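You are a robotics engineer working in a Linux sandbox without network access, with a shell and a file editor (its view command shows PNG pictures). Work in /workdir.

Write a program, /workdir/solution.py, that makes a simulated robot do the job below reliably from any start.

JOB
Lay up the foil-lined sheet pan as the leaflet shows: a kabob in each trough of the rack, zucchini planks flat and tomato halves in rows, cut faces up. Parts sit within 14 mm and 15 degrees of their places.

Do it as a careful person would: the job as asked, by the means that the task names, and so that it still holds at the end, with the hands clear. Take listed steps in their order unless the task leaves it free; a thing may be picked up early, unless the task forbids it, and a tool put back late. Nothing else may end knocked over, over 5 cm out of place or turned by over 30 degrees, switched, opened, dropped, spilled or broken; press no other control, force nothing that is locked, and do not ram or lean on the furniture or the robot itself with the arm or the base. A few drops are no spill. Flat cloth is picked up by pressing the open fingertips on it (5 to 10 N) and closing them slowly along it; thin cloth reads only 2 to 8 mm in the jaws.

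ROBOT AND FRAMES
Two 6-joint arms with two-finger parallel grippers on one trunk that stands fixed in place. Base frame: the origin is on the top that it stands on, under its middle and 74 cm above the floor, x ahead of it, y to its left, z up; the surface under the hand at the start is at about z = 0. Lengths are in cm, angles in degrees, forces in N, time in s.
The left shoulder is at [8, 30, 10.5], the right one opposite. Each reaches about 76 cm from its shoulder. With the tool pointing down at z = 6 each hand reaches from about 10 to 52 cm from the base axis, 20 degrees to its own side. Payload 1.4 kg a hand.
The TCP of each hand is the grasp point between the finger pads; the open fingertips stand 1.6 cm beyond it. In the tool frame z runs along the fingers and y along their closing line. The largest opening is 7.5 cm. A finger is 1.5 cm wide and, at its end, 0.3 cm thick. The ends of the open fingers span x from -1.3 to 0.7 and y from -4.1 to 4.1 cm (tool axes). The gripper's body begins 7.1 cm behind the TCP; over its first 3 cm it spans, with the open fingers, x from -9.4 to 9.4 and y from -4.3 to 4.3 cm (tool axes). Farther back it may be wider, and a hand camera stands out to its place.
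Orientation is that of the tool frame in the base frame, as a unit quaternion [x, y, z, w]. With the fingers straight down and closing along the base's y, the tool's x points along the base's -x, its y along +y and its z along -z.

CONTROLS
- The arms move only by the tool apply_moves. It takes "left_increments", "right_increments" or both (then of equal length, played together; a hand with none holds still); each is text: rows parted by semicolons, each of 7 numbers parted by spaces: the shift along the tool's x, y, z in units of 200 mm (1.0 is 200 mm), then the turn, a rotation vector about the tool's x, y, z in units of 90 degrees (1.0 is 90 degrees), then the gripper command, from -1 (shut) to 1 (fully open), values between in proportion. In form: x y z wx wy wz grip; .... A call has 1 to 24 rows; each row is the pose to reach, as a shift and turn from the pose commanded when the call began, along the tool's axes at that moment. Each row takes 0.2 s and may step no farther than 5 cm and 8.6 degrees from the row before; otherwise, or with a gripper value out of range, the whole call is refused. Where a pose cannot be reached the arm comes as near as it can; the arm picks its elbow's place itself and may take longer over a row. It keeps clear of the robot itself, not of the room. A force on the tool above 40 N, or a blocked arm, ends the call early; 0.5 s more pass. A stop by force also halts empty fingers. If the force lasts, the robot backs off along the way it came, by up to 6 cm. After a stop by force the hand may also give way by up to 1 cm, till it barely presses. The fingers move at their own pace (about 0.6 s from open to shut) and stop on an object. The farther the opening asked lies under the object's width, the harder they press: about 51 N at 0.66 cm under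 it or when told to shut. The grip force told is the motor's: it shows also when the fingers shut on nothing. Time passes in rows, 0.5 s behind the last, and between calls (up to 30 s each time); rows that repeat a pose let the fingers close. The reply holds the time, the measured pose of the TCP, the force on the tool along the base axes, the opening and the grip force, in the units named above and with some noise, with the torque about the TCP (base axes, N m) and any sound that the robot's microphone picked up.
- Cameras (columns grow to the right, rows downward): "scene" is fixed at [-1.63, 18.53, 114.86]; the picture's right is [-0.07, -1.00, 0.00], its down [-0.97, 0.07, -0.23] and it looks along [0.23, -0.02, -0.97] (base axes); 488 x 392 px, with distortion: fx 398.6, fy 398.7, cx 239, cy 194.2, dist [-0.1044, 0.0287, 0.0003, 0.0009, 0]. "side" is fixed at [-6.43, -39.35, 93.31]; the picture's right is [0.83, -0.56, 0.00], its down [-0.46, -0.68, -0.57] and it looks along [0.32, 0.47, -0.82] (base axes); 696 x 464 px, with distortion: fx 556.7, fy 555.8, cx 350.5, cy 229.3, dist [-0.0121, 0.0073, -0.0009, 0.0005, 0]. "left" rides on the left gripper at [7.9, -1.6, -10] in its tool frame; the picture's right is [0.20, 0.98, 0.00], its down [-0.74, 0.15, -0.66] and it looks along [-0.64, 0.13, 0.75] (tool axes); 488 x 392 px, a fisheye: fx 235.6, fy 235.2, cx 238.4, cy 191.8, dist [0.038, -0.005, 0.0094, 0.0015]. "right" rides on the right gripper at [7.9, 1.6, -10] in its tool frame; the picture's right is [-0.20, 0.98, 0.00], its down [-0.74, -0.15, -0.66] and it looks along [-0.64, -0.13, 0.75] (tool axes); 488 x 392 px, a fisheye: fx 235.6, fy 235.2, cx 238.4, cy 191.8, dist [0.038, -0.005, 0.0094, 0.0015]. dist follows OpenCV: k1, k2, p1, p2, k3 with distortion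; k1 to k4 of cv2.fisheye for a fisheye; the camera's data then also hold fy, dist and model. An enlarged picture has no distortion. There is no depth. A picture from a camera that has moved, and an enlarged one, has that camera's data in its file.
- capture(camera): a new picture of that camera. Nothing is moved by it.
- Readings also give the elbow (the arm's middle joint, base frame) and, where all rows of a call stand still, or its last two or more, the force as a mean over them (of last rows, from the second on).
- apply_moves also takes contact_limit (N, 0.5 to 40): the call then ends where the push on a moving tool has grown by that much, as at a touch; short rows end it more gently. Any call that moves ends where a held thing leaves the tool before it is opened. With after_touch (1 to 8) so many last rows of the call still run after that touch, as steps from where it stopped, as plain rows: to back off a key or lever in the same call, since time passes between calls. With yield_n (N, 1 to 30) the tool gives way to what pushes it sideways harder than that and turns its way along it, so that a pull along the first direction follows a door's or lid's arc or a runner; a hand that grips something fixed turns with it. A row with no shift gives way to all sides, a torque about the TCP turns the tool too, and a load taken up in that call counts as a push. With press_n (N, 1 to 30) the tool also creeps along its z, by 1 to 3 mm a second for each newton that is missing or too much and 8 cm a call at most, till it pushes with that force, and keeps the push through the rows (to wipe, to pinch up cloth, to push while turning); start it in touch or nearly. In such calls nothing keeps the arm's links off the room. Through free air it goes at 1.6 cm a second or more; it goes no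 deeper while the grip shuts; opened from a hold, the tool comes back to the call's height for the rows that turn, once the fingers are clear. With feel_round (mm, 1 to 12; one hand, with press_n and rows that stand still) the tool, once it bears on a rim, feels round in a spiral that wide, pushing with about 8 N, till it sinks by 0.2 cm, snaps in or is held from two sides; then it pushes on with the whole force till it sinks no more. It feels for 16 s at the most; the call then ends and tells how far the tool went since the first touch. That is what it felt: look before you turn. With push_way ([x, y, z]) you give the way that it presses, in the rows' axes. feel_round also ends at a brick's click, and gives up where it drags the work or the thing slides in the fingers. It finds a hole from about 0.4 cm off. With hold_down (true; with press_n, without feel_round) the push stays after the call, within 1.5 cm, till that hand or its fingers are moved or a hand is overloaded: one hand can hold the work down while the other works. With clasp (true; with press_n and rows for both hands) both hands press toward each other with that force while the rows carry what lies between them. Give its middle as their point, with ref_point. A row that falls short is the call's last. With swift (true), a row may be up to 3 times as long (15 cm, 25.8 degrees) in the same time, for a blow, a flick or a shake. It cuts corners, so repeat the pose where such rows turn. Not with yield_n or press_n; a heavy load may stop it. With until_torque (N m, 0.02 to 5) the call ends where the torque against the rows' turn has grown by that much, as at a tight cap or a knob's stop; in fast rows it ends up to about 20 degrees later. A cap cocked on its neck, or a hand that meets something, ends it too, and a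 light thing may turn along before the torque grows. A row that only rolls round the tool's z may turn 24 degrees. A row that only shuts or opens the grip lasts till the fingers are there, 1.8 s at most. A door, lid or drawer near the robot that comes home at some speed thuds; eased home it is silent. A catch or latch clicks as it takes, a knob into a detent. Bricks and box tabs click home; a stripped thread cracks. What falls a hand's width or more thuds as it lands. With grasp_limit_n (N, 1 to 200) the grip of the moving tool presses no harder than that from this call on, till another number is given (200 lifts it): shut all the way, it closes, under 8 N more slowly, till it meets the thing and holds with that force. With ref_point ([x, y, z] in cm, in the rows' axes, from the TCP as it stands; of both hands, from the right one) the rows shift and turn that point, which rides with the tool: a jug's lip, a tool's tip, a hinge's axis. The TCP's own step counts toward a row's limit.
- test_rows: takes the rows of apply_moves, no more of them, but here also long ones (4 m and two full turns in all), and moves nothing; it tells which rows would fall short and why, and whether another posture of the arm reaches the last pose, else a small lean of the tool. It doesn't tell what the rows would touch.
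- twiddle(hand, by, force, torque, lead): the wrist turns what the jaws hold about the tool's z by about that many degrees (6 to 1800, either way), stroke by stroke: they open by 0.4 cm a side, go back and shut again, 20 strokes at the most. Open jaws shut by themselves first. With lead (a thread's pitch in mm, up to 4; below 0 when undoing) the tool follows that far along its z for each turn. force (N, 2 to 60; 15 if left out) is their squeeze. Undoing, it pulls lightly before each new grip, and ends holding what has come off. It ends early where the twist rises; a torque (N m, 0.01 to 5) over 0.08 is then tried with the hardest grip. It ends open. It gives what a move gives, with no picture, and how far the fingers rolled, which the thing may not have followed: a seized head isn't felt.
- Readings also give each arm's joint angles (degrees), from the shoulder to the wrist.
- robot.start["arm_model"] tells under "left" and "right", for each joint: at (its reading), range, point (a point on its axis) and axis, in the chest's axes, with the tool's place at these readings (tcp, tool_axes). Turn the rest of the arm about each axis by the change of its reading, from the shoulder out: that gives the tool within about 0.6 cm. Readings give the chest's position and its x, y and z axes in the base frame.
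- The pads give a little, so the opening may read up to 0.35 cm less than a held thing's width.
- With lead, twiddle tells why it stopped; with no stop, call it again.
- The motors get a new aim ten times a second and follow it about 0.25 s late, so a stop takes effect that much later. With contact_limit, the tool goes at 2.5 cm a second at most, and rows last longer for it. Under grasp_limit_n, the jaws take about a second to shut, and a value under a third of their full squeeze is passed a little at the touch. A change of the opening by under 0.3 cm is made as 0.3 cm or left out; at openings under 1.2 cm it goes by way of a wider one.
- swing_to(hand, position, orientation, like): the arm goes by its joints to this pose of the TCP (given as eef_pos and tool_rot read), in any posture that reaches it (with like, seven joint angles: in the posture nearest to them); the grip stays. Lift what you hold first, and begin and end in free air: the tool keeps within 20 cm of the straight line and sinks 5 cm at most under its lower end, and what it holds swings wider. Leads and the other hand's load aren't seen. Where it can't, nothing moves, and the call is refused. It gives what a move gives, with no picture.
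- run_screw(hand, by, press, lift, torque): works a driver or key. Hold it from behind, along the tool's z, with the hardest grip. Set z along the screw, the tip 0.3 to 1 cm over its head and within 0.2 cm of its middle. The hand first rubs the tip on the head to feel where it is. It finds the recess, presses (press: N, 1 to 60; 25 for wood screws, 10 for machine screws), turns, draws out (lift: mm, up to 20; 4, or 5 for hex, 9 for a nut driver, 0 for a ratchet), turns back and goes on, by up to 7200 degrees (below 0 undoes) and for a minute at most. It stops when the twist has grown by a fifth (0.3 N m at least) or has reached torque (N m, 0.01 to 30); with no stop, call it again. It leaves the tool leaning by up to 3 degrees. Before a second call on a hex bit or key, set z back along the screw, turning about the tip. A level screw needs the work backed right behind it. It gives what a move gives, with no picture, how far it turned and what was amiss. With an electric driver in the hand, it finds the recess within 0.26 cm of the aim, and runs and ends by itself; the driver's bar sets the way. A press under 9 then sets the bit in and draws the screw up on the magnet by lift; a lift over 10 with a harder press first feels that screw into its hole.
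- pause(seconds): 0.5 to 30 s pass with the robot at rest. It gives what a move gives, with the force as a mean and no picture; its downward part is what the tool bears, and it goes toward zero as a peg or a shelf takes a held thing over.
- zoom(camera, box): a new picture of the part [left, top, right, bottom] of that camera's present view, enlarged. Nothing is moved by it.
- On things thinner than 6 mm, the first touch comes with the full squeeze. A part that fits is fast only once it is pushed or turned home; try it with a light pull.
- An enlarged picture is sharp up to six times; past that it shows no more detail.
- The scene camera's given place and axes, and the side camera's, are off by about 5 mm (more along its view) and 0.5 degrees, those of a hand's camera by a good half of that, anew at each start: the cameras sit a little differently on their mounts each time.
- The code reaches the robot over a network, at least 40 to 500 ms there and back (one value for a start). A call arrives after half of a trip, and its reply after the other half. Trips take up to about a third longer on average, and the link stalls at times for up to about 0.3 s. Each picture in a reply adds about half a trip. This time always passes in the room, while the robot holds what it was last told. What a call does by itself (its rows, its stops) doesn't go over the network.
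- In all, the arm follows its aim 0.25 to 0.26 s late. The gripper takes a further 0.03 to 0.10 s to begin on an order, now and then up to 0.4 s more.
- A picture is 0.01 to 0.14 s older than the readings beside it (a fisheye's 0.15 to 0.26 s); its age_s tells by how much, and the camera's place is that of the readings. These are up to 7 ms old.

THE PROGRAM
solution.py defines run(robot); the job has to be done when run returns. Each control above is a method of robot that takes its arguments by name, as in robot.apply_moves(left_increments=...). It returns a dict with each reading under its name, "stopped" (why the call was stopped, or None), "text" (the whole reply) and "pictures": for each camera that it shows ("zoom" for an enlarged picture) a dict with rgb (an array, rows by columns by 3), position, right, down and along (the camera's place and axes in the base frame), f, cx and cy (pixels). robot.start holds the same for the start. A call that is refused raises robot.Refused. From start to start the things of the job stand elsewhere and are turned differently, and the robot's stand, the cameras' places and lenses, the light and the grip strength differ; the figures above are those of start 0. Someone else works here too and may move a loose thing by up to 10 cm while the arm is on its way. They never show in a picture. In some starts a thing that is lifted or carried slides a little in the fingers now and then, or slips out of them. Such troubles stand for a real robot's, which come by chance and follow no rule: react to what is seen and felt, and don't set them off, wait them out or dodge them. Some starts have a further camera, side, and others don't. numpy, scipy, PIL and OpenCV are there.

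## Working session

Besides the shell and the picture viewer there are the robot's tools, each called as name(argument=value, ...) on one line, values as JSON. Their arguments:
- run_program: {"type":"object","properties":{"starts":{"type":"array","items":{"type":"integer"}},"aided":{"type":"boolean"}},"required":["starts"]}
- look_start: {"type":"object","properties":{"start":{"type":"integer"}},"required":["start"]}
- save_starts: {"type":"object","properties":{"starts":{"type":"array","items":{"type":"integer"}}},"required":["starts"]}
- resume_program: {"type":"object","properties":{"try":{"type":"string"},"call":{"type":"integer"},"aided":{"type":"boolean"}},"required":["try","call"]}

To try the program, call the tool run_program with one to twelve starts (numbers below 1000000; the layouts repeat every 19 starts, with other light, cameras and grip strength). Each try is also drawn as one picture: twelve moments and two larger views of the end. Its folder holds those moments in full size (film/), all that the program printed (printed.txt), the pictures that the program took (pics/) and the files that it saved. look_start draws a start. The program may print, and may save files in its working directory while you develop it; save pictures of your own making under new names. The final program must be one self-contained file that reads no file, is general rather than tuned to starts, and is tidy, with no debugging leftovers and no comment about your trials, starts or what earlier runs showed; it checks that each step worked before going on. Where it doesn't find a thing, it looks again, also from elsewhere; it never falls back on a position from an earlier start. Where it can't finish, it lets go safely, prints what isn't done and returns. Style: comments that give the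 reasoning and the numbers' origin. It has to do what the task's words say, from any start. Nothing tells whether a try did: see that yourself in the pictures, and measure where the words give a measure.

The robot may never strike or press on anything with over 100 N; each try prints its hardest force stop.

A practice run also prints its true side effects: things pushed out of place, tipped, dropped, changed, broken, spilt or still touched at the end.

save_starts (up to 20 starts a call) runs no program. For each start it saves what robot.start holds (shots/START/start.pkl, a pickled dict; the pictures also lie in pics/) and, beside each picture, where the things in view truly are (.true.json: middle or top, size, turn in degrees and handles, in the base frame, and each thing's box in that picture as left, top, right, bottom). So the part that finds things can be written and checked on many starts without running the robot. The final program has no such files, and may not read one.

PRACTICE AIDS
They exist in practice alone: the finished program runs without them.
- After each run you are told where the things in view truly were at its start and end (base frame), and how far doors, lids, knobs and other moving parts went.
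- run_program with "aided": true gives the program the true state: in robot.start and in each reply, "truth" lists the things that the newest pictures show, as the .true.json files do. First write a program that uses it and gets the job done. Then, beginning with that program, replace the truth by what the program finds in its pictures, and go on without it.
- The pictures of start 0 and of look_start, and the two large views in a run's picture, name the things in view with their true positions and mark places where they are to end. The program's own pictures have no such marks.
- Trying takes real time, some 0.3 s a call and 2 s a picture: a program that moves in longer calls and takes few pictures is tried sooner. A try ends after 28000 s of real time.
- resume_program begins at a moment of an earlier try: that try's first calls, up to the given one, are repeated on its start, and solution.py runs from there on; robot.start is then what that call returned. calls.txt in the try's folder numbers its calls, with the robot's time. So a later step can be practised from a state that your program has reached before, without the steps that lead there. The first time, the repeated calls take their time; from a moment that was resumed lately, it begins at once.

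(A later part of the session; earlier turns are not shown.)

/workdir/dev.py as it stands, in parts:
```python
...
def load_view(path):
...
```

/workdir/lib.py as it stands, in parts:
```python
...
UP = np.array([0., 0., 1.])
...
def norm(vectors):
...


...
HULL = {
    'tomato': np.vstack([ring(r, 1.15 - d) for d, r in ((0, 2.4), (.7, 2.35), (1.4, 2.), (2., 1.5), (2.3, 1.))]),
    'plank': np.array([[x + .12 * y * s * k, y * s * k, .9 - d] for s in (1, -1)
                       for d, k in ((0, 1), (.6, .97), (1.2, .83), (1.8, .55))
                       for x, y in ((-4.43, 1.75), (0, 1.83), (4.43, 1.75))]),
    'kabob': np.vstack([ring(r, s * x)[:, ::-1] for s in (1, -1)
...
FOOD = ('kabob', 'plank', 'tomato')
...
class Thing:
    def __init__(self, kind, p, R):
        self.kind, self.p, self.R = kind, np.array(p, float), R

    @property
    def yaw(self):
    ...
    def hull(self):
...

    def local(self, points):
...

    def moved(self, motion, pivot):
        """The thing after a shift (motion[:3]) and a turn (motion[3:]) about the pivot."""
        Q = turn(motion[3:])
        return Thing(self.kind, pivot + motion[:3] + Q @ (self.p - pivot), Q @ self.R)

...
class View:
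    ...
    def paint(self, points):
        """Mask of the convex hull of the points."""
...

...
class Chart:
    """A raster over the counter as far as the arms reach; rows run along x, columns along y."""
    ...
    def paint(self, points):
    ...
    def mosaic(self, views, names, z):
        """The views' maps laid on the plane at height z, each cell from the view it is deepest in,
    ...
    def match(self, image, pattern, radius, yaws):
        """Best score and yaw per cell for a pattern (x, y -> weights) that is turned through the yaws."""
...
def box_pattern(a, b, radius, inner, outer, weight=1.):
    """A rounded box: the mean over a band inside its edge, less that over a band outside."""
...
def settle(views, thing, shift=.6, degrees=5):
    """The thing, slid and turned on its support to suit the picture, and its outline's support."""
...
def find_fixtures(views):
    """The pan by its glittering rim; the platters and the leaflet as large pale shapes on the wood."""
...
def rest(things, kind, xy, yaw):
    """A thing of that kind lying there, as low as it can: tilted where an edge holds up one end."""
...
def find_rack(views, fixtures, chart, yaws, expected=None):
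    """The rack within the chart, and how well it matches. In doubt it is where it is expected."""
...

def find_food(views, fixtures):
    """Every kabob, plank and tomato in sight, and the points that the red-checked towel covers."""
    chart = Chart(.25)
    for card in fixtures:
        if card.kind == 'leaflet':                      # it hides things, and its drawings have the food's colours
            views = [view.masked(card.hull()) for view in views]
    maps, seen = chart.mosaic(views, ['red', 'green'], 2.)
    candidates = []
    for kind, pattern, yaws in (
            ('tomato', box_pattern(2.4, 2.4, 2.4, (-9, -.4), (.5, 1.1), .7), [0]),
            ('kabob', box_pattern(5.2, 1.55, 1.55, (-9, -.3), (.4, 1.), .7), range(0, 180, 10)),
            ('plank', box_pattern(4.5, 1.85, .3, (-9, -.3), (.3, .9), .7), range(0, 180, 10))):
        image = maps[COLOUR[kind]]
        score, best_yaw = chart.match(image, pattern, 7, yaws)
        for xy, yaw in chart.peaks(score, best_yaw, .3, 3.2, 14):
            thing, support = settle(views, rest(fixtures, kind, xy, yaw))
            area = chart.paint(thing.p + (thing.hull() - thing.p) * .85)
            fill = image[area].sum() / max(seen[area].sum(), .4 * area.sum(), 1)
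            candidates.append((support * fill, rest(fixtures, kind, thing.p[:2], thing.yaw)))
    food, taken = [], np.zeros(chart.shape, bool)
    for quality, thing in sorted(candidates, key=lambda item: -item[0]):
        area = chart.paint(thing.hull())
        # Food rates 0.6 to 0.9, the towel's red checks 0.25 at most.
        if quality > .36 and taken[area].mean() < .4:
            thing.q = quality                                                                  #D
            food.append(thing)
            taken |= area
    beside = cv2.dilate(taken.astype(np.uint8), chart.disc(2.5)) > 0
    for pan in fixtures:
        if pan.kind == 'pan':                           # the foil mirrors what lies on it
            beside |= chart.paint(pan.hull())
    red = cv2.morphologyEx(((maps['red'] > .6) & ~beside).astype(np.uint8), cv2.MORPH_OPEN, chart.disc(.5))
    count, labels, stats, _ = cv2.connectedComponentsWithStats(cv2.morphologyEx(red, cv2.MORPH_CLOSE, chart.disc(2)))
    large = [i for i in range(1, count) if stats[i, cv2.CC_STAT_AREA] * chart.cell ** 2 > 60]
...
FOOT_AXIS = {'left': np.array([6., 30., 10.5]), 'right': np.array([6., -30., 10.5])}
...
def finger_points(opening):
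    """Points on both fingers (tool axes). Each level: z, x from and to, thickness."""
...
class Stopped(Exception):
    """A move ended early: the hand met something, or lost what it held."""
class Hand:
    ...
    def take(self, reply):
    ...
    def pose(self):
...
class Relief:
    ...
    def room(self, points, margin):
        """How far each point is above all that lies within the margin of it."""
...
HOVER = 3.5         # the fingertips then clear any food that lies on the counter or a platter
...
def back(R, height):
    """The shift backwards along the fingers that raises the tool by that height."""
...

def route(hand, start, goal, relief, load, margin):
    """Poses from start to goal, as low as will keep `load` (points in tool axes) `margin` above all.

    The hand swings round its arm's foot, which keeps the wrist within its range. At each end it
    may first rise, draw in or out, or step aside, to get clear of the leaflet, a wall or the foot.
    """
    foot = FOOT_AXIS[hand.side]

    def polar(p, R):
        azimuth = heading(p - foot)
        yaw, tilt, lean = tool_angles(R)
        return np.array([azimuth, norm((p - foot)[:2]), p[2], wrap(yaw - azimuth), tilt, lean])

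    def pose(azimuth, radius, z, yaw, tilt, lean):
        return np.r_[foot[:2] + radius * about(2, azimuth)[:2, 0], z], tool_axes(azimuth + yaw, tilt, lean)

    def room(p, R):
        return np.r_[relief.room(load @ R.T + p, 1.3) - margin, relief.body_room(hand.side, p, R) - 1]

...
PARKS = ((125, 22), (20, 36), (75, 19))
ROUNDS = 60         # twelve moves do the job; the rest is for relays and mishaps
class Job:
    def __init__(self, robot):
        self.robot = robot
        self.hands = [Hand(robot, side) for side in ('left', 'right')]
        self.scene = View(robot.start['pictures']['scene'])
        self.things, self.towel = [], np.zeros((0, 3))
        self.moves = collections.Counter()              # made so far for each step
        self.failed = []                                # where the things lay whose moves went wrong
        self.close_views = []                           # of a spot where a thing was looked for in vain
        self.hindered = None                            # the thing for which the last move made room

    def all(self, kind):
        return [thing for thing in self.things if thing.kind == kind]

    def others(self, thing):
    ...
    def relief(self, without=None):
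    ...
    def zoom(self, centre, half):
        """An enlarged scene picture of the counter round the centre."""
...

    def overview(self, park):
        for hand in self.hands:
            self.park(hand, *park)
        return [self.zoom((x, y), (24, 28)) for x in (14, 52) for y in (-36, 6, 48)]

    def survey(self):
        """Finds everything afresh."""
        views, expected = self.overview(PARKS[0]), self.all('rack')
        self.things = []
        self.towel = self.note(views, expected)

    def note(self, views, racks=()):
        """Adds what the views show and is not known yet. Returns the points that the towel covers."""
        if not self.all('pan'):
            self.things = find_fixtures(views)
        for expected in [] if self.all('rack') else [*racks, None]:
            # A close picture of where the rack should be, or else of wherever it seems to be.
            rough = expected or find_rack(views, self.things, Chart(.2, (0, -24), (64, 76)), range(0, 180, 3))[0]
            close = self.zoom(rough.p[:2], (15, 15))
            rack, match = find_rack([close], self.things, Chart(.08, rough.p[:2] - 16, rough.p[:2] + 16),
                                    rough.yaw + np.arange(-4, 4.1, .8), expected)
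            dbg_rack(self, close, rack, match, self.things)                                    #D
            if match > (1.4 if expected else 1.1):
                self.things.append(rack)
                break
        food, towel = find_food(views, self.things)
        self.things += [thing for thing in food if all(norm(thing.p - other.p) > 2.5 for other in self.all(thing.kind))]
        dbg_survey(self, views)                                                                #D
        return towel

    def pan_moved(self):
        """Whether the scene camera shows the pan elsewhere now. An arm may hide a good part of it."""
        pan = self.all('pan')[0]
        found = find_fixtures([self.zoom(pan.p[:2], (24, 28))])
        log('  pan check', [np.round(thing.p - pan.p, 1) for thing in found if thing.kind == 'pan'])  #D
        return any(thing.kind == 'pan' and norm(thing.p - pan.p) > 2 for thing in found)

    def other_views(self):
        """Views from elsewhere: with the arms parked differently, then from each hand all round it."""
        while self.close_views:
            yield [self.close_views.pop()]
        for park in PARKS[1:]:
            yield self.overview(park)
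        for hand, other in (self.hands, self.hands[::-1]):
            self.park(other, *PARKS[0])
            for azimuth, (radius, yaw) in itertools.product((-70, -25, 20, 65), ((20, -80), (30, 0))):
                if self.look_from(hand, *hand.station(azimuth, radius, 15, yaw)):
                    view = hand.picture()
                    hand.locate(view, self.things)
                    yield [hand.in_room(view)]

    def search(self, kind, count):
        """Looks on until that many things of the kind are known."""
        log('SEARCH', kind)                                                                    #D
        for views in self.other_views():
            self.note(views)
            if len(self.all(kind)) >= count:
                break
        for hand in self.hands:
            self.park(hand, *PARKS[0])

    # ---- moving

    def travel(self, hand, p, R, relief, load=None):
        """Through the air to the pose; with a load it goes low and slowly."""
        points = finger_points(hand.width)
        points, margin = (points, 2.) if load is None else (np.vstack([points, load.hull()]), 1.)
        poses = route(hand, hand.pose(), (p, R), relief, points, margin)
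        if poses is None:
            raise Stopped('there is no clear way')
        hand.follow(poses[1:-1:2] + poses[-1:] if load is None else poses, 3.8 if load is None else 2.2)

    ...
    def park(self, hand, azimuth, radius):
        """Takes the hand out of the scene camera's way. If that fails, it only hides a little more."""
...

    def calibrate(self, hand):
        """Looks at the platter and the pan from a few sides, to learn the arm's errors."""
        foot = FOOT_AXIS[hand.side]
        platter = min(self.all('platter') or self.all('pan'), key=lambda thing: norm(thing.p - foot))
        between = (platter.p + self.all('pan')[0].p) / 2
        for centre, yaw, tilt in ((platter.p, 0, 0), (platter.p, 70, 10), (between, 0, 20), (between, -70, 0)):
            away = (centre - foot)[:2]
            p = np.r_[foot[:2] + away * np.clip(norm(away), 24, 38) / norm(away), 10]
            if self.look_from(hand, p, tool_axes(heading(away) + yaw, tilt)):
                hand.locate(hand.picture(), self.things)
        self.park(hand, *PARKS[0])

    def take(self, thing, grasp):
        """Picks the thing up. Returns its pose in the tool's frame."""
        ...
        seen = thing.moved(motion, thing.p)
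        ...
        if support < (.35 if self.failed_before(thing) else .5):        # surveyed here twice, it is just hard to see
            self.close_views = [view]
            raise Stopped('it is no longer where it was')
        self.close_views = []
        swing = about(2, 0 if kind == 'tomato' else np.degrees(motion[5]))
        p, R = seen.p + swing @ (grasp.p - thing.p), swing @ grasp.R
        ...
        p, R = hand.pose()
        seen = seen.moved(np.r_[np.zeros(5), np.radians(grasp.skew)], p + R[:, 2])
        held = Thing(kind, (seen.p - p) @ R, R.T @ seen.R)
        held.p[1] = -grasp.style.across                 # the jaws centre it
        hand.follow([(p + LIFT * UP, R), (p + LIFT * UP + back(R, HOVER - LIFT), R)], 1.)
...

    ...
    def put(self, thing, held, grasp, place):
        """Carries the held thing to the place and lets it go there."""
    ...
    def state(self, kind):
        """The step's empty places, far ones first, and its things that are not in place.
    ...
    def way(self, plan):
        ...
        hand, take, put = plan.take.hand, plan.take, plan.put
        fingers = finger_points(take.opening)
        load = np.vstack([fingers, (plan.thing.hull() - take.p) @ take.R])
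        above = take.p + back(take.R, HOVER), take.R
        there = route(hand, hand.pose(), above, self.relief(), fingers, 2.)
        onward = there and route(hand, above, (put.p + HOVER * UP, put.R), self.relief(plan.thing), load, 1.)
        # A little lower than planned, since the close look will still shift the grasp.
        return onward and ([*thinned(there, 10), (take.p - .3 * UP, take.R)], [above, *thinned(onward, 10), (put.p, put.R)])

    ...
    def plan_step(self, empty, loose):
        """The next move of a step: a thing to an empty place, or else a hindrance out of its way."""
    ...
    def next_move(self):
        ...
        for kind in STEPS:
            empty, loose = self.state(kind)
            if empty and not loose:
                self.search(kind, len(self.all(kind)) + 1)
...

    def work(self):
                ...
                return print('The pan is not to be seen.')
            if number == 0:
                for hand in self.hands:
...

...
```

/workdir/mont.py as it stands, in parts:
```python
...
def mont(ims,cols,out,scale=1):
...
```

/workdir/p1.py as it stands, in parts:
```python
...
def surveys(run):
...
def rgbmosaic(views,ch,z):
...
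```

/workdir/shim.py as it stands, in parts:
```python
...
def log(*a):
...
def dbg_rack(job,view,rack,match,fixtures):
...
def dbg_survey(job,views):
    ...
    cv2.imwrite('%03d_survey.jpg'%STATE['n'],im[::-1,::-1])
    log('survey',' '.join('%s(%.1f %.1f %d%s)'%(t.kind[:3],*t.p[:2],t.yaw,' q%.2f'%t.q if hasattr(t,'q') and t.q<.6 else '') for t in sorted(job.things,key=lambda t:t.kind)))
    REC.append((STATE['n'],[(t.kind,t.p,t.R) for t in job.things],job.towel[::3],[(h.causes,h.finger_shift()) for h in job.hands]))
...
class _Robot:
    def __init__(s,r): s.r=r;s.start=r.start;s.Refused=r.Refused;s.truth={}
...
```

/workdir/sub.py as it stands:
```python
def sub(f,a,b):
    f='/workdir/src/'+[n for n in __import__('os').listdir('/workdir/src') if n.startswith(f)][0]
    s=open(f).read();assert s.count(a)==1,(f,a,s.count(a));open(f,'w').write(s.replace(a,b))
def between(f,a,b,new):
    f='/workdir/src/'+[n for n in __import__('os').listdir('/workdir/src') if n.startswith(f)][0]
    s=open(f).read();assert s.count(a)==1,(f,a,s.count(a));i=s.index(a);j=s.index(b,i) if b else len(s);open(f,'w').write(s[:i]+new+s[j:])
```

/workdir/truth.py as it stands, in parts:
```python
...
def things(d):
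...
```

```bash
cd /workdir && cat > m5.py <<'E'
from p1 import *
ims=[]
for run in ['runs/036_start18','runs/045_start17','runs/046_start61','runs/036_start16']:
    g,found,truth=list(surveys(run))[-1]
    views=[load_view(f) for f in g[:6]];T=[t for t in found if t.kind=='tomato'];c=np.mean([t.p for t in T],0)
    ch=Chart(.06,c[:2]-(10,7),c[:2]+(10,7));m=ch.mosaic(views,['red'],2.7)[0]['red'];im=rgbmosaic(views,ch,2.7)
    ims+=[im[::-1,::-1],cv2.cvtColor((m*255).astype(np.uint8),cv2.COLOR_GRAY2BGR)[::-1,::-1]]
    chart=Chart(.25);red=chart.mosaic(views,['red'],2.)[0]['red'];sc=chart.match(red,box_pattern(2.4, 2.4, 2.4, (-9, -.4), (.5, 1.1), .7),7,[0])[0]
    print(run,[('peak %.2f sup %.2f fill %.2f'%(sc[chart.paint(t.hull())].max(),settle(views,t)[1],red[chart.paint(t.p+(t.hull()-t.p)*.85)].mean())) for t in T])
mont(ims,4,'v/m.png')
E
python3 m5.py
```

```text
runs/036_start18 ['peak 0.99 sup 0.80 fill 1.00', 'peak 0.87 sup 0.51 fill 1.00', 'peak 0.82 sup 0.43 fill 1.00']
runs/045_start17 ['peak 0.96 sup 0.71 fill 1.00', 'peak 0.80 sup 0.49 fill 1.00', 'peak 0.80 sup 0.48 fill 1.00']
runs/046_start61 ['peak 0.76 sup 0.60 fill 1.00', 'peak 0.73 sup 0.53 fill 1.00', 'peak 0.64 sup 0.48 fill 1.00']
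runs/036_start16 ['peak 0.92 sup 0.74 fill 1.00', 'peak 0.80 sup 0.55 fill 1.00', 'peak 0.77 sup 0.49 fill 1.00']
```

View /workdir/v/m.png

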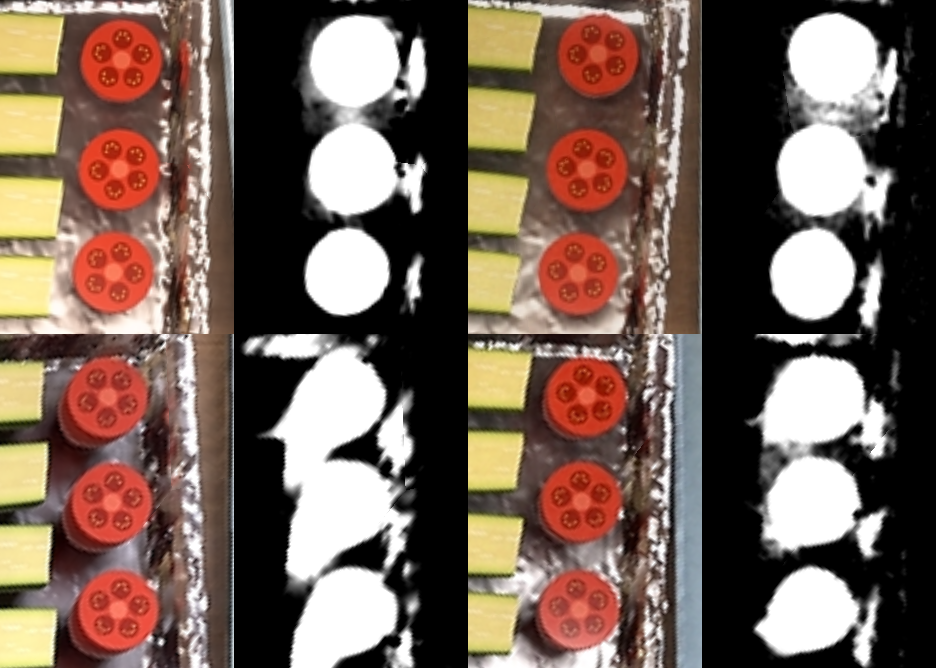

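```bash
cd /workdir && cat > e5.py <<'E'
from sub import *
sub('p1','''    def __init__(self, kind, p, R):
        self.kind, self.p, self.R = kind, np.array(p, float), R
''','''    def __init__(self, kind, p, R):
        self.kind, self.p, self.R = kind, np.array(p, float), R
        self.quality = 1.                               # how well a picture bore it out
''')
sub('p1','''    def moved(self, motion''','''    def covers(self, point):
        """Whether the point lies within 1 cm of the thing's box, seen from above."""
        return (np.abs(self.local(point)) < HULL[self.kind].max(0) + 1)[:2].all()

    def moved(self, motion''')
sub('p3','''def find_food(views, fixtures):
    """Every kabob, plank and tomato in sight, and the points that the red-checked towel covers."""
''','''def find_food(views, fixtures, credible):
    """Every credible kabob, plank and tomato in sight, and the points that the red-checked towel covers."""
''')
between('p3','''            fill = image[area]''','''            food.append(thing)''','''            thing = rest(fixtures, kind, thing.p[:2], thing.yaw)
            thing.quality = support * image[area].sum() / max(seen[area].sum(), .4 * area.sum(), 1)
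            candidates.append(thing)
    food, taken = [], np.zeros(chart.shape, bool)
    for thing in sorted(filter(credible, candidates), key=lambda thing: -thing.quality):
        area = chart.paint(thing.hull())
        if taken[area].mean() < .4:
''')
between('p6','''        self.things, self.towel = [], np.zeros((0, 3))''','''    def all(self''','''        self.things, self.towel = [], np.zeros((0, 3))
        self.expected = []                              # the things as they were before this survey
        self.moves = collections.Counter()              # made so far for each step
        self.failed = []                                # where the things lay whose moves went wrong
        self.refuted = np.zeros((0, 3))                 # where a close look did not find the thing
        self.close_view = None                          # that look, if it ended the last move
        self.hindered = None                            # the thing for which the last move made room

''')
between('p6','''    def overview(self''','''    def pan_moved(''','''    def overview(self, park):
        self.park_both(park)
        return [self.zoom((x, y), (24, 28)) for x in (14, 52) for y in (-36, 6, 48)]

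    def survey(self):
        """Finds everything afresh."""
        views = self.overview(PARKS[0])
        self.expected, self.things = self.things, []
        self.towel = self.note(views)
        if self.close_view is not None:
            self.note([self.close_view])
            self.close_view = None

    def credible(self, thing):
        """Food rates 0.45 to 0.9, least where the foil mirrors it. The towel's red checks rate up to
        0.25 from afar and 0.5 from near by."""
        if (norm(np.vstack([self.towel, self.refuted])[:, :2] - thing.p[:2]) < 2).any():
            return thing.quality > .6
        expected = any(other.kind == thing.kind and norm(other.p - thing.p) < 1.2 for other in self.expected)
        return thing.quality > (.22 if expected else .36)

    def note(self, views):
        """Adds what the views show and is not known yet. Returns the points that the towel covers."""
        if not self.all('pan'):
            self.things = find_fixtures(views)
        for expected in [] if self.all('rack') else [thing for thing in self.expected if thing.kind == 'rack'] + [None]:
            # A close picture of where the rack should be, or else of wherever it seems to be.
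            rough = expected or find_rack(views, self.things, Chart(.2, (0, -24), (64, 76)), range(0, 180, 3))[0]
            close = self.zoom(rough.p[:2], (15, 15))
            rack, match = find_rack([close], self.things, Chart(.08, rough.p[:2] - 16, rough.p[:2] + 16),
                                    rough.yaw + np.arange(-4, 4.1, .8), expected)
            dbg_rack(self, close, rack, match, self.things)                                    #D
            if match > (1.4 if expected else 1.1):
                self.things.append(rack)
                break
        known = [thing for thing in self.things if thing.kind in FOOD]
        food, towel = find_food(views, self.things, self.credible)
        for thing in food:
            # What was half hidden may have been misjudged, so a much better sighting replaces it.
            rivals = [other for other in known if other.covers(thing.p) or thing.covers(other.p)]
            if all(thing.quality > other.quality + .2 for other in rivals):
                self.things = [other for other in self.things if other not in rivals] + [thing]
        dbg_survey(self, views)                                                                #D
        return towel

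''')
sub('p6','norm(thing.p - pan.p) > 2 for','norm(thing.p - pan.p) > .8 for')
sub('p6','''        while self.close_views:
            yield [self.close_views.pop()]
''','')
between('p6','''    def search(self''','''    # ---- moving''','''    def search(self, kind):
        """Yields at once, and then, with the arms parked, whenever looking on brings up more of the kind."""
        yield
        log('SEARCH', kind)                                                                    #D
        for views in self.other_views():
            before = set(self.all(kind))
            self.note(views)
            if set(self.all(kind)) - before:
                self.park_both()
                yield
        self.park_both()

''')
sub('p6','''        """Through the air to the pose; with a load it goes low and slowly."""
        points = finger_points(hand.width)
        points, margin = (points, 2.) if load is None else (np.vstack([points, load.hull()]), 1.)
        poses = route(hand, hand.pose(), (p, R), relief, points, margin)
''','''        """Through the air to the pose; with a load it goes slowly."""
        poses = route(hand, hand.pose(), (p, R), relief, hand.width, load)
''')
sub('p5','''def route(hand, start, goal, relief, load, margin):
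    """Poses from start to goal, as low as will keep `load` (points in tool axes) `margin` above all.
''','''def route(hand, start, goal, relief, opening, load=None):
    """Poses from start to goal, as low as will keep the fingers and their load (tool axes) clear.
''')
sub('p5','''    foot = FOOT_AXIS[hand.side]

    def polar''','''    foot, points, margin = FOOT_AXIS[hand.side], finger_points(opening), 2.
    if load is not None:
        # Food goes low, in case it slips. The rack may pull the wrist down by 1 cm, and a slant
        # of 3 degrees lowers its far end by 0.6 cm more.
        points, margin = np.vstack([points, load.hull()]), 2.6 if load.kind == 'rack' else 1.3

    def polar''')
sub('p5','relief.room(load @ R.T + p, 1.3)','relief.room(points @ R.T + p, 1.3)')
sub('p1','''    def covers(self''','''    def seen_from(self, p, R):
        """The thing in the frame that has this pose."""
        return Thing(self.kind, (self.p - p) @ R, R.T @ self.R)

    def covers(self''')
sub('p6','''        seen = seen.moved(np.r_[np.zeros(5), np.radians(grasp.skew)], p + R[:, 2])
        held = Thing(kind, (seen.p - p) @ R, R.T @ seen.R)
''','''        held = seen.moved(np.r_[np.zeros(5), np.radians(grasp.skew)], p + R[:, 2]).seen_from(p, R)
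''')
between('p6','''        fingers = finger_points(take.opening)''','''        # A little lower than''','''        above = take.p + back(take.R, HOVER), take.R
        there = route(hand, hand.pose(), above, self.relief(), take.opening)
        onward = there and route(hand, above, (put.p + HOVER * UP, put.R), self.relief(plan.thing), take.opening,
                                 plan.thing.seen_from(take.p, take.R))
''')
sub('p6','''    def calibrate(self''','''    def park_both(self, park=PARKS[0]):
        for hand in self.hands:
            self.park(hand, *park)

    def calibrate(self''')
sub('p6','''            self.close_views = [view]
            raise Stopped('it is no longer where it was')
        self.close_views = []
''','''            self.close_view, self.refuted = view, np.vstack([self.refuted, thing.p])
            raise Stopped('it is not where it was seen')
''')
between('p6','''            empty, loose = self.state(kind)
            if empty and not loose:''','''            if number == 0:''','''            if self.state(kind)[0]:
                self.moves[kind] += 1
                return next(filter(None, (self.plan_step(*self.state(kind)) for _ in self.search(kind))), None)
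        return None

    def work(self):
        for number in range(ROUNDS + 1):
            self.survey()
            if not any(self.all('pan') for _ in self.search('pan')):
                return print('The pan is not to be seen.')
''')
E
python3 e5.py && sed -i "s/' q%.2f'%t.q if hasattr(t,'q') and t.q<.6 else ''/' q%.2f'%t.quality if t.quality<.6 else ''/" shim.py && cat > blind.py <<'E'
_ff=find_food
def find_food(views,fixtures,credible):
    pans=[t for t in fixtures if t.kind=='pan']
    def ok(t): return credible(t) and (views[0].fisheye or not pans or t.p[0]<pans[0].p[0]+17)
    food,towel=_ff(views,fixtures,ok)
    if views[0].fisheye: log('  handview',views[0].P,' '.join('%s(%.1f %.1f %d q%.2f)'%(t.kind[:3],*t.p[:2],t.yaw,t.quality) for t in food))
    return food,towel
E
cat build.py; python3 build.py && python3 build.py shim.py blind.py && python3 -c "import solution"; grep -n "close_views\|\.q\b" src/*.py
```

```text
import glob,sys,re
parts=sorted(glob.glob('/workdir/src/p*.py'))
src=''.join(open(p).read() for p in parts)
clean=''.join(l for l in src.splitlines(True) if not l.rstrip().endswith('#D'))
open('/workdir/lib.py','w').write(src+'\ndef log(*a): pass\ndbg_rack=dbg_locate=dbg_seen=dbg_force=dbg_survey=log\n')
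if sys.argv[1:]==['final']: open('/workdir/solution.py','w').write(clean)
elif len(sys.argv)>1: open('/workdir/solution.py','w').write(src+''.join('\n'+open(a).read() for a in sys.argv[1:]))
```

run_program(starts=[57,59,70], aided=true)

```text
start 57: the program ran to its end; ended at 926 s after 511 calls; force stops 0; side effects: none; picture: runs/047_start57/film.png
truly, at the start (base frame, cm): foil-lined sheet pan middle [25.8, 19.0, 1.2], turned 1.0 degrees; kabob rack middle [16.2, 51.0, 1.8], turned -18.0 degrees; shaped beef kabob middle [35.1, 54.4, 1.9], turned -154.0 degrees; zucchini plank middle [17.4, -9.9, 1.3], turned -81.0 degrees; shaped beef kabob middle [51.0, 64.3, 1.5], turned -27.0 degrees; zucchini plank middle [23.9, -8.5, 1.3], turned -88.0 degrees; shaped beef kabob middle [48.6, 43.6, 1.8], turned 17.0 degrees; zucchini plank middle [30.6, -8.7, 1.3], turned -83.0 degrees; shaped beef kabob middle [33.2, 45.3, 1.9], turned 152.0 degrees; zucchini plank middle [37.1, -7.3, 1.3], turned -90.0 degrees; tomato half middle [18.7, -19.8, 1.6], turned 52.0 degrees; tomato half middle [53.8, -11.7, 1.2], turned -72.0 degrees; tomato half middle [34.1, -20.8, 1.6], turned -160.0 degrees; leaflet middle [56.2, 17.5, 13.3], turned -90.0 degrees; checked tea towel middle [25.6, -44.0, 1.8], its own corners [[22.6, -36.0, 0.1], [16.8, -41.8, 1.8], [32.5, -54.5, 0.1], [39.5, -39.7, 0.1]], 33% lying open; vegetable platter middle [27.7, -13.3, 0.6], turned -85.0 degrees
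truly, at the end (base frame, cm): foil-lined sheet pan middle [25.8, 19.0, 1.2], turned 1.0 degrees; kabob rack middle [25.7, 27.5, 1.7], turned 90.0 degrees; shaped beef kabob middle [28.1, 27.4, 2.8], turned -90.0 degrees; zucchini plank middle [23.5, 15.4, 1.3], turned -89.0 degrees; shaped beef kabob middle [18.6, 27.6, 2.9], turned 90.0 degrees; zucchini plank middle [33.4, 15.4, 1.3], turned -89.0 degrees; shaped beef kabob middle [23.3, 27.3, 2.9], turned 90.0 degrees; zucchini plank middle [28.4, 15.3, 1.3], turned -89.0 degrees; shaped beef kabob middle [32.9, 27.5, 2.8], turned -90.0 degrees; zucchini plank middle [18.8, 15.6, 1.3], turned -89.0 degrees; tomato half middle [25.9, 7.2, 1.6], turned 137.0 degrees; tomato half middle [20.2, 7.2, 1.6], turned -74.0 degrees; tomato half middle [32.4, 7.3, 1.6], turned 152.0 degrees; checked tea towel middle [25.6, -44.0, 1.8], its own corners [[22.6, -36.0, 0.1], [16.8, -41.8, 1.8], [32.5, -54.5, 0.1], [39.5, -39.7, 0.1]], 33% lying open; meat platter middle [29.4, 49.5, 0.6], turned -90.0 degrees
The pan is laid up as the leaflet shows.

start 59: the program ran to its end; ended at 1223 s after 698 calls; force stops 0; side effects: none; picture: runs/047_start59/film.png
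truly, at the start (base frame, cm): foil-lined sheet pan middle [35.3, 8.7, 1.2], turned -6.0 degrees; kabob rack middle [24.4, 39.6, 1.8], turned -22.0 degrees; shaped beef kabob middle [40.6, 59.0, 1.5], turned 118.0 degrees; zucchini plank middle [19.4, -15.9, 0.9], turned 38.0 degrees; shaped beef kabob middle [68.8, 40.6, 1.5], turned -89.0 degrees; zucchini plank middle [31.5, -14.0, 1.3], turned 2.0 degrees; shaped beef kabob middle [47.3, 42.7, 1.9], turned 124.0 degrees; zucchini plank middle [41.7, -17.7, 1.3], turned -89.0 degrees; shaped beef kabob middle [60.0, 34.3, 1.5], turned -22.0 degrees; zucchini plank middle [48.3, -17.0, 1.3], turned -96.0 degrees; tomato half middle [29.7, -27.9, 1.6], turned -91.0 degrees; tomato half middle [66.3, -26.8, 1.2], turned -56.0 degrees; tomato half middle [51.9, -39.1, 1.2], turned -70.0 degrees; vegetable platter middle [38.3, -21.9, 0.6], turned -91.0 degrees; meat platter middle [39.4, 39.5, 0.6], turned -90.0 degrees; checked tea towel middle [35.6, -54.0, 1.8], its own corners [[32.6, -46.0, 0.1], [26.8, -51.8, 1.8], [42.5, -64.5, 0.1], [49.5, -49.7, 0.1]], 33% lying open
truly, at the end (base frame, cm): foil-lined sheet pan middle [35.3, 8.7, 1.2], turned -6.0 degrees; kabob rack middle [36.1, 17.1, 1.7], turned 84.0 degrees; shaped beef kabob middle [38.5, 16.8, 2.8], turned 84.0 degrees; zucchini plank middle [37.5, 4.7, 1.3], turned -95.0 degrees; shaped beef kabob middle [29.0, 17.7, 2.9], turned 84.0 degrees; zucchini plank middle [27.7, 5.7, 1.3], turned 85.0 degrees; shaped beef kabob middle [43.3, 16.3, 2.8], turned 84.0 degrees; zucchini plank middle [42.5, 4.4, 1.3], turned 85.0 degrees; shaped beef kabob middle [33.7, 17.3, 2.9], turned -96.0 degrees; zucchini plank middle [32.7, 5.3, 1.3], turned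 -95.0 degrees; tomato half middle [40.6, -4.0, 1.6], turned -78.0 degrees; tomato half middle [27.8, -2.8, 1.6], turned 160.0 degrees; tomato half middle [34.3, -3.3, 1.6], turned -22.0 degrees; checked tea towel middle [35.6, -54.0, 1.8], its own corners [[32.6, -46.0, 0.1], [26.8, -51.8, 1.8], [42.5, -64.5, 0.1], [49.5, -49.7, 0.1]], 33% lying open
The plank needs another try: the held thing left the tool.
The tomato needs another try: it is not where it was seen.
The tomato needs another try: it is not where it was seen.
The pan is laid up as the leaflet shows.

start 70: the program ran to its end; ended at 326 s after 185 calls; force stops 0; side effects: none; picture: runs/047_start70/film.png
truly, at the start (base frame, cm): foil-lined sheet pan middle [38.2, 17.8, 1.2], turned 2.0 degrees; kabob rack middle [25.0, 47.6, 1.8], turned 25.0 degrees; shaped beef kabob middle [47.1, 56.3, 1.9], turned 148.0 degrees; zucchini plank middle [17.8, 11.2, 0.9], turned 89.0 degrees; shaped beef kabob middle [61.5, 52.1, 1.5], turned 45.0 degrees; zucchini plank middle [36.1, -8.4, 1.3], turned -93.0 degrees; shaped beef kabob middle [36.9, 69.9, 1.5], turned 155.0 degrees; zucchini plank middle [46.9, -19.1, 1.3], turned 179.0 degrees; shaped beef kabob middle [48.3, 42.0, 1.9], turned -6.0 degrees; zucchini plank middle [49.3, -8.4, 1.3], turned -95.0 degrees; tomato half middle [16.2, 0.8, 1.2], turned -113.0 degrees; tomato half middle [27.4, -14.5, 1.6], turned 56.0 degrees; tomato half middle [57.8, -12.7, 1.2], turned -11.0 degrees; checked tea towel middle [35.6, -44.0, 1.8], its own corners [[32.6, -36.0, 0.1], [26.8, -41.8, 1.8], [42.5, -54.5, 0.1], [49.5, -39.7, 0.1]], 33% lying open; vegetable platter middle [39.4, -13.5, 0.6], turned -90.0 degrees; meat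 platter middle [39.4, 49.5, 0.6], turned -90.0 degrees
truly, at the end (base frame, cm): foil-lined sheet pan middle [38.2, 17.8, 1.2], turned 2.0 degrees; kabob rack middle [37.7, 25.9, 1.7], turned 92.0 degrees; shaped beef kabob middle [40.1, 25.9, 2.9], turned 92.0 degrees; zucchini plank middle [17.8, 11.2, 0.9], turned 89.0 degrees; shaped beef kabob middle [61.5, 52.1, 1.5], turned 45.0 degrees; zucchini plank middle [36.1, -8.4, 1.3], turned -93.0 degrees; shaped beef kabob middle [35.2, 25.7, 2.9], turned 92.0 degrees; zucchini plank middle [46.9, -19.1, 1.3], turned 179.0 degrees; shaped beef kabob middle [44.8, 25.9, 2.9], turned 92.0 degrees; zucchini plank middle [49.3, -8.4, 1.3], turned -95.0 degrees; tomato half middle [16.2, 0.8, 1.2], turned -113.0 degrees; tomato half middle [27.4, -14.5, 1.6], turned 56.0 degrees; tomato half middle [57.8, -12.7, 1.2], turned -11.0 degrees; checked tea towel middle [35.6, -44.0, 1.8], its own corners [[32.6, -36.0, 0.1], [26.8, -41.8, 1.8], [42.5, -54.5, 0.1], [49.5, -39.7, 0.1]], 33% lying open
Not in place: 1 x kabob, 4 x plank, 3 x tomato
```

```bash
cd /workdir && for s in 57 59 70; do echo == $s; grep -E "SEARCH|handview|MOVE (kabob|tomato)|doubtful" runs/047_start$s/log.txt | sed -E 's/ -> .*(left|right)/ \1/' | cut -c1-150 | sed -n '/SEARCH/,$p' | awk '/handview/{gsub(/ -?[0-9]+ q/," q")}1' | head -$([ $s = 59 ] && echo 36 || echo 18); done
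```

```text
== 57
 223 130 SEARCH kabob
 266 150   handview [18.84 15.86 25.43] pla(36.6 -6.7 q0.86) tom(33.6 -20.0 q0.85) tom(18.3 -18.9 q0.84) pla(30.1 -8.0 q0.79) pla(16.9 -9.2 
 271 152   handview [12.27  8.57 25.04] tom(18.5 -19.6 q0.79) pla(23.3 -7.8 q0.79) pla(16.9 -9.3 q0.74) pla(29.9 -8.3 q0.70) tom(33.5 -20
 275 154   handview [24.63 29.55 25.3 ] kab(32.3 28.1 q0.76) kab(27.6 28.1 q0.72) tom(54.1 -11.6 q0.51) pla(24.5 -6.4 q0.47) pla(30.1 -7.9
 280 156   handview [25.77 19.38 25.37] pla(36.6 -6.6 q0.87) tom(33.7 -20.1 q0.82) pla(30.1 -8.1 q0.75) kab(47.5 44.0 q0.73) pla(23.4 -8.0 
 289 159 MOVE kabob [47.53 44.01  1.55] 15.75 left [10.   0.   0.   0.   0.9] lean -8.0 skew 0 5.1 0.8 0.29
 331 188 SEARCH kabob
 373 208   handview [18.8  16.33 25.28] pla(36.6 -6.7 q0.87) tom(33.6 -20.0 q0.86) tom(18.3 -18.9 q0.83) pla(30.1 -8.1 q0.80) pla(17.0 -9.2 
 379 210   handview [12.3   8.74 25.11] tom(18.5 -19.7 q0.81) pla(23.4 -7.8 q0.80) pla(30.0 -8.3 q0.78) pla(16.9 -9.3 q0.74) tom(33.5 -20
 383 212   handview [24.69 29.51 25.51] kab(32.3 28.2 q0.77) kab(22.8 27.8 q0.71) kab(27.6 28.0 q0.66) tom(54.0 -11.7 q0.49) pla(29.6 -8.1 
 388 214   handview [25.66 19.4  25.33] pla(36.6 -6.6 q0.87) tom(33.7 -20.1 q0.81) pla(30.1 -8.1 q0.75) kab(32.3 28.3 q0.70) pla(23.4 -8.0 
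 392 216   handview [19.79 42.62 25.33] pla(17.2 -9.8 q0.86) tom(18.8 -18.8 q0.75) kab(22.7 28.5 q0.74) kab(31.8 29.1 q0.57) kab(27.4 29.0
 397 218   handview [27.28 36.27 25.22] kab(32.3 28.4 q0.70)
 401 220   handview [ 6.54 48.58 25.44] pla(36.5 -5.6 q0.90) tom(52.8 -9.9 q0.73) pla(34.8 0.1 q0.42) pla(29.1 -2.6 q0.41) kab(22.3 29.6 
 406 222   handview [16.82 49.62 25.12] kab(49.3 65.2 q0.83)
 410 224 MOVE kabob [49.26 65.18  1.55] 153.93 left [-10.    0.    0.    0.    0.9] lean -8.0 skew 0 5.1 0.86 0.19
 696 384 MOVE tomato [ 36.15 -15.81   1.55] -0.15 right [0.  0.  0.  0.  1.2] lean 0.0 skew 0 6.6 0.0 0.0
 748 416 MOVE tomato [ 18.33 -19.42   1.55] 0.06 right [0.  0.  0.  0.  1.2] lean 0.0 skew 0 6.6 0.0 0.0
== 59
 214 135 SEARCH kabob
 251 155   handview [18.94 16.24 24.85] tom(28.8 -27.0 q0.82) pla(18.5 -14.8 q0.63) pla(30.3 -13.0 q0.59)
 257 157   handview [12.79  8.73 24.89] pla(30.4 -13.4 q0.88) pla(18.6 -15.2 q0.80) kab(37.8 17.5 q0.32)
 260 159   handview [24.76 29.39 25.12] kab(37.7 17.5 q0.57) kab(42.1 17.1 q0.56)
 265 161   handview [25.66 19.23 24.74] pla(40.7 -17.0 q0.89) kab(67.6 40.6 q0.87) tom(51.0 -38.9 q0.85) kab(58.7 34.5 q0.75) kab(49.5 -35
 274 164 MOVE kabob [58.67 34.52  1.55] 163.5 left [25.   0.   0.   0.   0.9] lean 0.0 skew 0 5.1 0.69 1.03
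 325 195 SEARCH kabob
 363 215   handview [18.85 16.33 24.97] tom(28.7 -26.9 q0.83) pla(30.3 -13.0 q0.71) pla(18.5 -14.8 q0.63)
 368 217   handview [12.52  8.71 24.77] pla(30.3 -13.4 q0.87) pla(18.6 -15.1 q0.79) kab(32.6 17.8 q0.56) kab(37.3 17.5 q0.40)
 372 219   handview [25.01 29.25 25.  ] kab(37.7 17.4 q0.55) kab(42.3 16.9 q0.49) kab(33.0 17.8 q0.46)
 377 221   handview [25.65 19.44 24.53] pla(30.6 -13.5 q0.91) pla(40.7 -17.0 q0.89) tom(50.4 -37.9 q0.84) kab(67.0 40.3 q0.80) kab(37.6 17.3
 385 224 MOVE kabob [67.04 40.31  1.55] 84.55 left [0.  0.  0.  0.  0.3] lean 28.0 skew 0 4.3 5.67 0.9
 718 421 MOVE tomato [ 28.76 -27.25   1.55] 0.02 right [0.  0.  0.  0.  1.2] lean 0.0 skew 0 6.6 0.0 0.0
 764 454 MOVE tomato [ 50.91 -38.54   1.15] 0.08 right [0.  0.  0.  0.  1.2] lean 0.0 skew 0 6.6 0.0 0.0
 814 488 SEARCH tomato
 852 508   handview [18.94 16.32 24.94] pla(27.1 6.2 q0.66) kab(33.8 -2.9 q0.41)
 857 510   handview [12.52  8.74 24.93] kab(28.2 18.0 q0.63) pla(42.1 4.9 q0.61) pla(26.9 6.3 q0.61) kab(32.6 17.8 q0.60) kab(34.6 -2.3 17
 861 512   handview [24.79 29.16 25.11] kab(28.3 18.4 q0.67) kab(42.2 17.0 q0.63) pla(27.1 6.1 q0.61) kab(37.6 17.6 q0.58) pla(40.1 7.9 17
 866 514   handview [25.57 19.44 24.66] pla(27.0 6.2 q0.83) pla(31.9 5.9 q0.75) kab(28.3 18.3 q0.70) kab(42.3 17.0 q0.69) kab(37.7 17.4 83
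 870 516   handview [19.65 42.95 25.12] kab(37.8 17.5 q0.69) kab(28.7 18.3 q0.49) kab(32.8 18.8 q0.45)
 875 518   handview [27.37 36.41 25.06] kab(37.9 18.0 q0.60) kab(42.3 17.2 q0.57) kab(33.0 19.5 q0.46)
 879 520   handview [ 6.54 48.69 25.19] pla(27.4 6.2 q0.34) tom(33.3 -2.4 q0.27)
 883 522   handview [16.31 49.56 24.76] 
 898 526   handview [ 19.01 -16.38  24.77] kab(33.0 17.7 q0.74) kab(28.2 17.4 q0.62) pla(26.8 5.4 q0.55) pla(31.8 6.2 q0.52) tom(33.4 -2.8
 904 528   handview [12.52 -8.81 24.98] pla(26.8 6.4 q0.75) kab(28.3 18.0 q0.72) tom(39.7 -3.4 q0.54) kab(32.5 17.0 q0.53) pla(42.3 4.8 88 
 908 530   handview [ 24.9  -29.63  24.78] tom(39.8 -4.0 q0.84) pla(26.7 2.7 q0.39)
 926 535   handview [ 25.69 -19.79  25.05] kab(33.0 18.1 q0.78) kab(28.4 18.3 q0.75) kab(37.8 16.9 q0.72) kab(42.4 16.5 q0.68) tom(33.5 -2
 930 537   handview [ 19.71 -42.84  24.9 ] kab(-5.1 33.7 q0.61) kab(-5.1 40.0 q0.51) kab(-5.0 27.9 q0.50) kab(-6.3 51.6 q0.45) kab(-9.0 6
 939 540 MOVE tomato [-5.58 45.67  1.15] -0.02 left [0.  0.  0.  0.  1.2] lean 0.0 skew 0 6.6 0.0 0.0
 954 557   handview [-6.81 37.86 15.97] 
 954 557 SEARCH tomato
 992 577   handview [18.89 16.5  24.9 ] pla(27.2 6.2 q0.65) kab(33.8 -2.8 q0.42)
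 998 579   handview [12.58  8.71 24.87] kab(28.1 18.0 q0.62) pla(42.2 4.9 q0.61) kab(32.5 17.8 q0.60) pla(26.8 6.3 q0.58) kab(34.6 -2.2 17
1001 581   handview [24.76 28.96 24.93] kab(28.3 18.5 q0.66) kab(42.2 17.1 q0.60) pla(27.1 6.2 q0.58) kab(37.7 17.5 q0.53) kab(32.8 17.3 8
1006 583   handview [25.6  19.57 24.92] pla(27.0 6.2 q0.83) pla(31.9 5.8 q0.76) kab(28.3 18.3 q0.71) kab(42.3 17.0 q0.68) kab(37.7 17.5 83
1010 585   handview [19.64 43.12 24.94] kab(37.8 17.5 q0.63) kab(33.1 18.2 q0.52) kab(29.1 19.1 q0.38)
== 70
 295 166 SEARCH kabob
```

```bash
cd /workdir && tail -8 runs/047_start70/log.txt | cut -c1-260; tail -12 runs/047_start70/calls.txt | tr '\n' ';'; grep -E "^ *[0-9]+ (5[3-9][0-9]|6[0-9][0-9]) " runs/047_start59/log.txt | grep -E "MOVE|seen" | cut -c1-150 | head -12; cd runs/047_start59; python3 ../../mont.py 2 1 ../../v/m.png $(ls pics/*_right.png | awk -F'[/_]' '{print $2, $0}' | sort -n | tail -n 14 | head -0 | cut -d' ' -f2) 537_loc.jpg 161_loc.jpg 530_loc.jpg 535_loc.jpg 2>&1 | tail -1; ls 53*
```

```text
 303 167   TEXT left hand out of reach, approached as far as the arm can: row 5 (row 5: joint 4 at its end (1 is at the shoulder); short by 0.9 cm and 0.0 degrees)
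 304 168   TEXT right hand out of reach, approached as far as the arm can: row 1 (row 1: joint 4 at its end (1 is at the shoulder); short by 0.9 cm and 0.0 degrees)
 304 174 survey kab(35.1 26.8 88) kab(44.6 27.0 88) kab(40.1 26.9 88) lea(56.1 20.5 -2) pan(38.1 18.7 1) pla(46.3 -18.0 0) pla(35.5 -7.2 87) pla(48.8 -7.4 85) pla(39.1 51.0 89) pla(38.3 -12.8 89) rac(37.6 26.8 91) tom(15.8 2.0 0) tom(26.9 -13.3 0)
 310 175   TEXT left hand out of reach, approached as far as the arm can: row 1 (row 1: joint 4 at its end (1 is at the shoulder); short by 0.8 cm and 0.0 degrees)
 312 176   TEXT right hand out of reach, approached as far as the arm can: row 1 (row 1: joint 4 at its end (1 is at the shoulder); short by 1.0 cm and 0.0 degrees)
 312 182 survey kab(35.1 26.8 88) kab(44.6 27.0 88) kab(40.1 26.9 88) lea(56.1 20.5 -2) pan(38.1 18.7 1) pla(46.3 -18.0 0) pla(35.5 -7.2 87) pla(48.8 -7.4 85) pla(39.1 51.0 89) pla(38.3 -12.8 89) rac(37.6 26.8 91) tom(15.8 2.0 0) tom(26.9 -13.3 0)
 317 183   TEXT right hand out of reach, approached as far as the arm can: row 1 (row 1: joint 4 at its end (1 is at the shoulder); short by 1.0 cm and 0.0 degrees)
 326 185   TEXT right hand out of reach, approached as far as the arm can: row 1 (row 1: joint 4 at its end (1 is at the shoulder); short by 1.0 cm and 0.0 degrees)
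174 308.0 s zoom;175 310.5 s apply_moves;176 312.3 s apply_moves;177 312.9 s zoom;178 313.4 s zoom;179 313.9 s zoom;180 314.4 s zoom;181 314.9 s zoom;182 315.5 s zoom;183 317.9 s apply_moves;184 322.4 s apply_moves;185 326.0 s apply_moves; 939 540 MOVE tomato [-5.58 45.67  1.15] -0.02 -> [26.89 -1.86  1.55] left [0.  0.  0.  0.  1.2] lean 0.0 skew 0 6.6 0.0 0.0
 944 543   seen tomato [-5.58 45.67  1.15] m [0. 0. 0. 0. 0. 0.] support 0.0
1080 610 MOVE tomato [ 63.71 -26.53   1.15] -0.16 -> [26.88 -1.86  1.55] right [31.   0.   0.   0.   1.2] lean 0.0 skew 0 6.6 1.13 1.07
1091 614   seen tomato [ 63.94 -26.44   1.08] m [ 0.23  0.09 -0.07 -0.02  0.17  0.16] support 0.82
1103 625   seen tomato [0.6  0.49 1.2 ] m [-0.2   0.05  0.13  0.35  5.87  0.22] support 0.67
1112 629   seen tomato [0.52 0.46 1.22] m [-0.1  -0.03  0.04  0.03  2.11 -0.03] support 0.64
1133 648 MOVE tomato [28.02 -1.36  1.55] -0.07 -> [26.89 -1.87  1.55] left [0.  0.  0.  0.  1.2] lean 0.0 skew 0 6.0 0.14 0.0
1149 652   seen tomato [27.96 -1.42  1.56] m [-0.06 -0.05  0.01 -0.02 -0.13  0.08] support 0.39
1164 667 MOVE tomato [28.02 -1.37  1.55] -0.06 -> [26.86 -1.84  1.55] right [0.  0.  0.  0.  1.2] lean 0.0 skew 0 6.0 0.44 0.0
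1182 671   seen tomato [28.03 -1.39  1.57] m [ 0.01 -0.02  0.02  0.01 -0.02 -0.17] support 0.81
1191 679   seen tomato [0.16 0.48 1.13] m [ 0.03  0.03  0.06 -2.11  0.31 -0.02] support 0.79
1205 683   seen tomato [0.13 0.45 1.07] m [-0.   -0.02 -0.07  0.61 -3.13  0.05] support 0.56
530_loc.jpg
530_survey.jpg
535_loc.jpg
535_survey.jpg
537_loc.jpg
537_survey.jpg
```

```bash
cd /workdir && grep -E "^ *[0-9]+ 6(2[5-9]|3[0-9]|4[0-8]) " runs/047_start59/log.txt | sed -E 's/survey.*(pan\([^)]*\)).*rac\([^)]*\)/survey \1/' | cut -c1-150; python3 - <<'E'
import pickle
T=pickle.load(open('runs/047_start59/truth.pkl','rb'))
for n in sorted(T):
    if 626<n<640: print(n,[(t['centre'],t['yaw']) for t in T[n] if 'tomato' in t['name'] and t['centre'][0]<32])
E
cd runs/047_start59; python3 ../../mont.py 2 1.2 ../../v/m.png 629_loc.jpg 629_seen.jpg 652_seen.jpg 683_loc.jpg
```

```text
1103 625   seen tomato [0.6  0.49 1.2 ] m [-0.2   0.05  0.13  0.35  5.87  0.22] support 0.67
1112 628   pan check [array([ 0. ,  0.1, -0. ])]
1112 629   seen tomato [0.52 0.46 1.22] m [-0.1  -0.03  0.04  0.03  2.11 -0.03] support 0.64
1112 629   locate right m [ 0.24  0.09  0.1  -0.19  0.5  -0.36] score 3.36 sd 0.2
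1117 632   at [-0.04 -0.11 -0.14] F [0.0, 1.0, -0.1]
1121 635   at [0.18 0.2  0.13] F [1.0, 0.7, 0.3]
1122 636 opened 5.21
1133 647 rack [35.36 17.63  1.7 ] 83.86 match 2.47 truth [([36.1, 17.1, 1.7], 84.0)]
1133 647 survey pan(34.5 9.2 -5) tom(28.0 -1.4 0) tom(33.6 -3.0 0 q0.50) tom(39.8 -3.8 0 q0.46)
1133 648 MOVE tomato [28.02 -1.36  1.55] -0.07 -> [26.89 -1.87  1.55] left [0.  0.  0.  0.  1.2] lean 0.0 skew 0 6.0 0.14 0.0
627 [([28.6, -2.1, 4.8], -32.0)]
628 [([28.6, -2.1, 4.8], -32.0)]
629 [([28.6, -2.1, 4.8], -32.0)]
630 [([28.8, -2.0, 4.5], -32.0)]
631 [([28.9, -2.0, 2.2], -32.0)]
632 [([28.7, -2.2, 1.9], -32.0)]
633 [([28.8, -2.0, 1.6], -32.0)]
634 [([28.9, -2.0, 1.6], -32.0)]
635 [([28.9, -2.0, 1.6], -32.0)]
636 [([28.9, -2.0, 1.6], -32.0)]
637 [([28.9, -2.0, 1.6], -32.0)]
638 [([28.9, -2.0, 1.6], -32.0)]
639 [([28.9, -2.0, 1.6], -32.0)]
```

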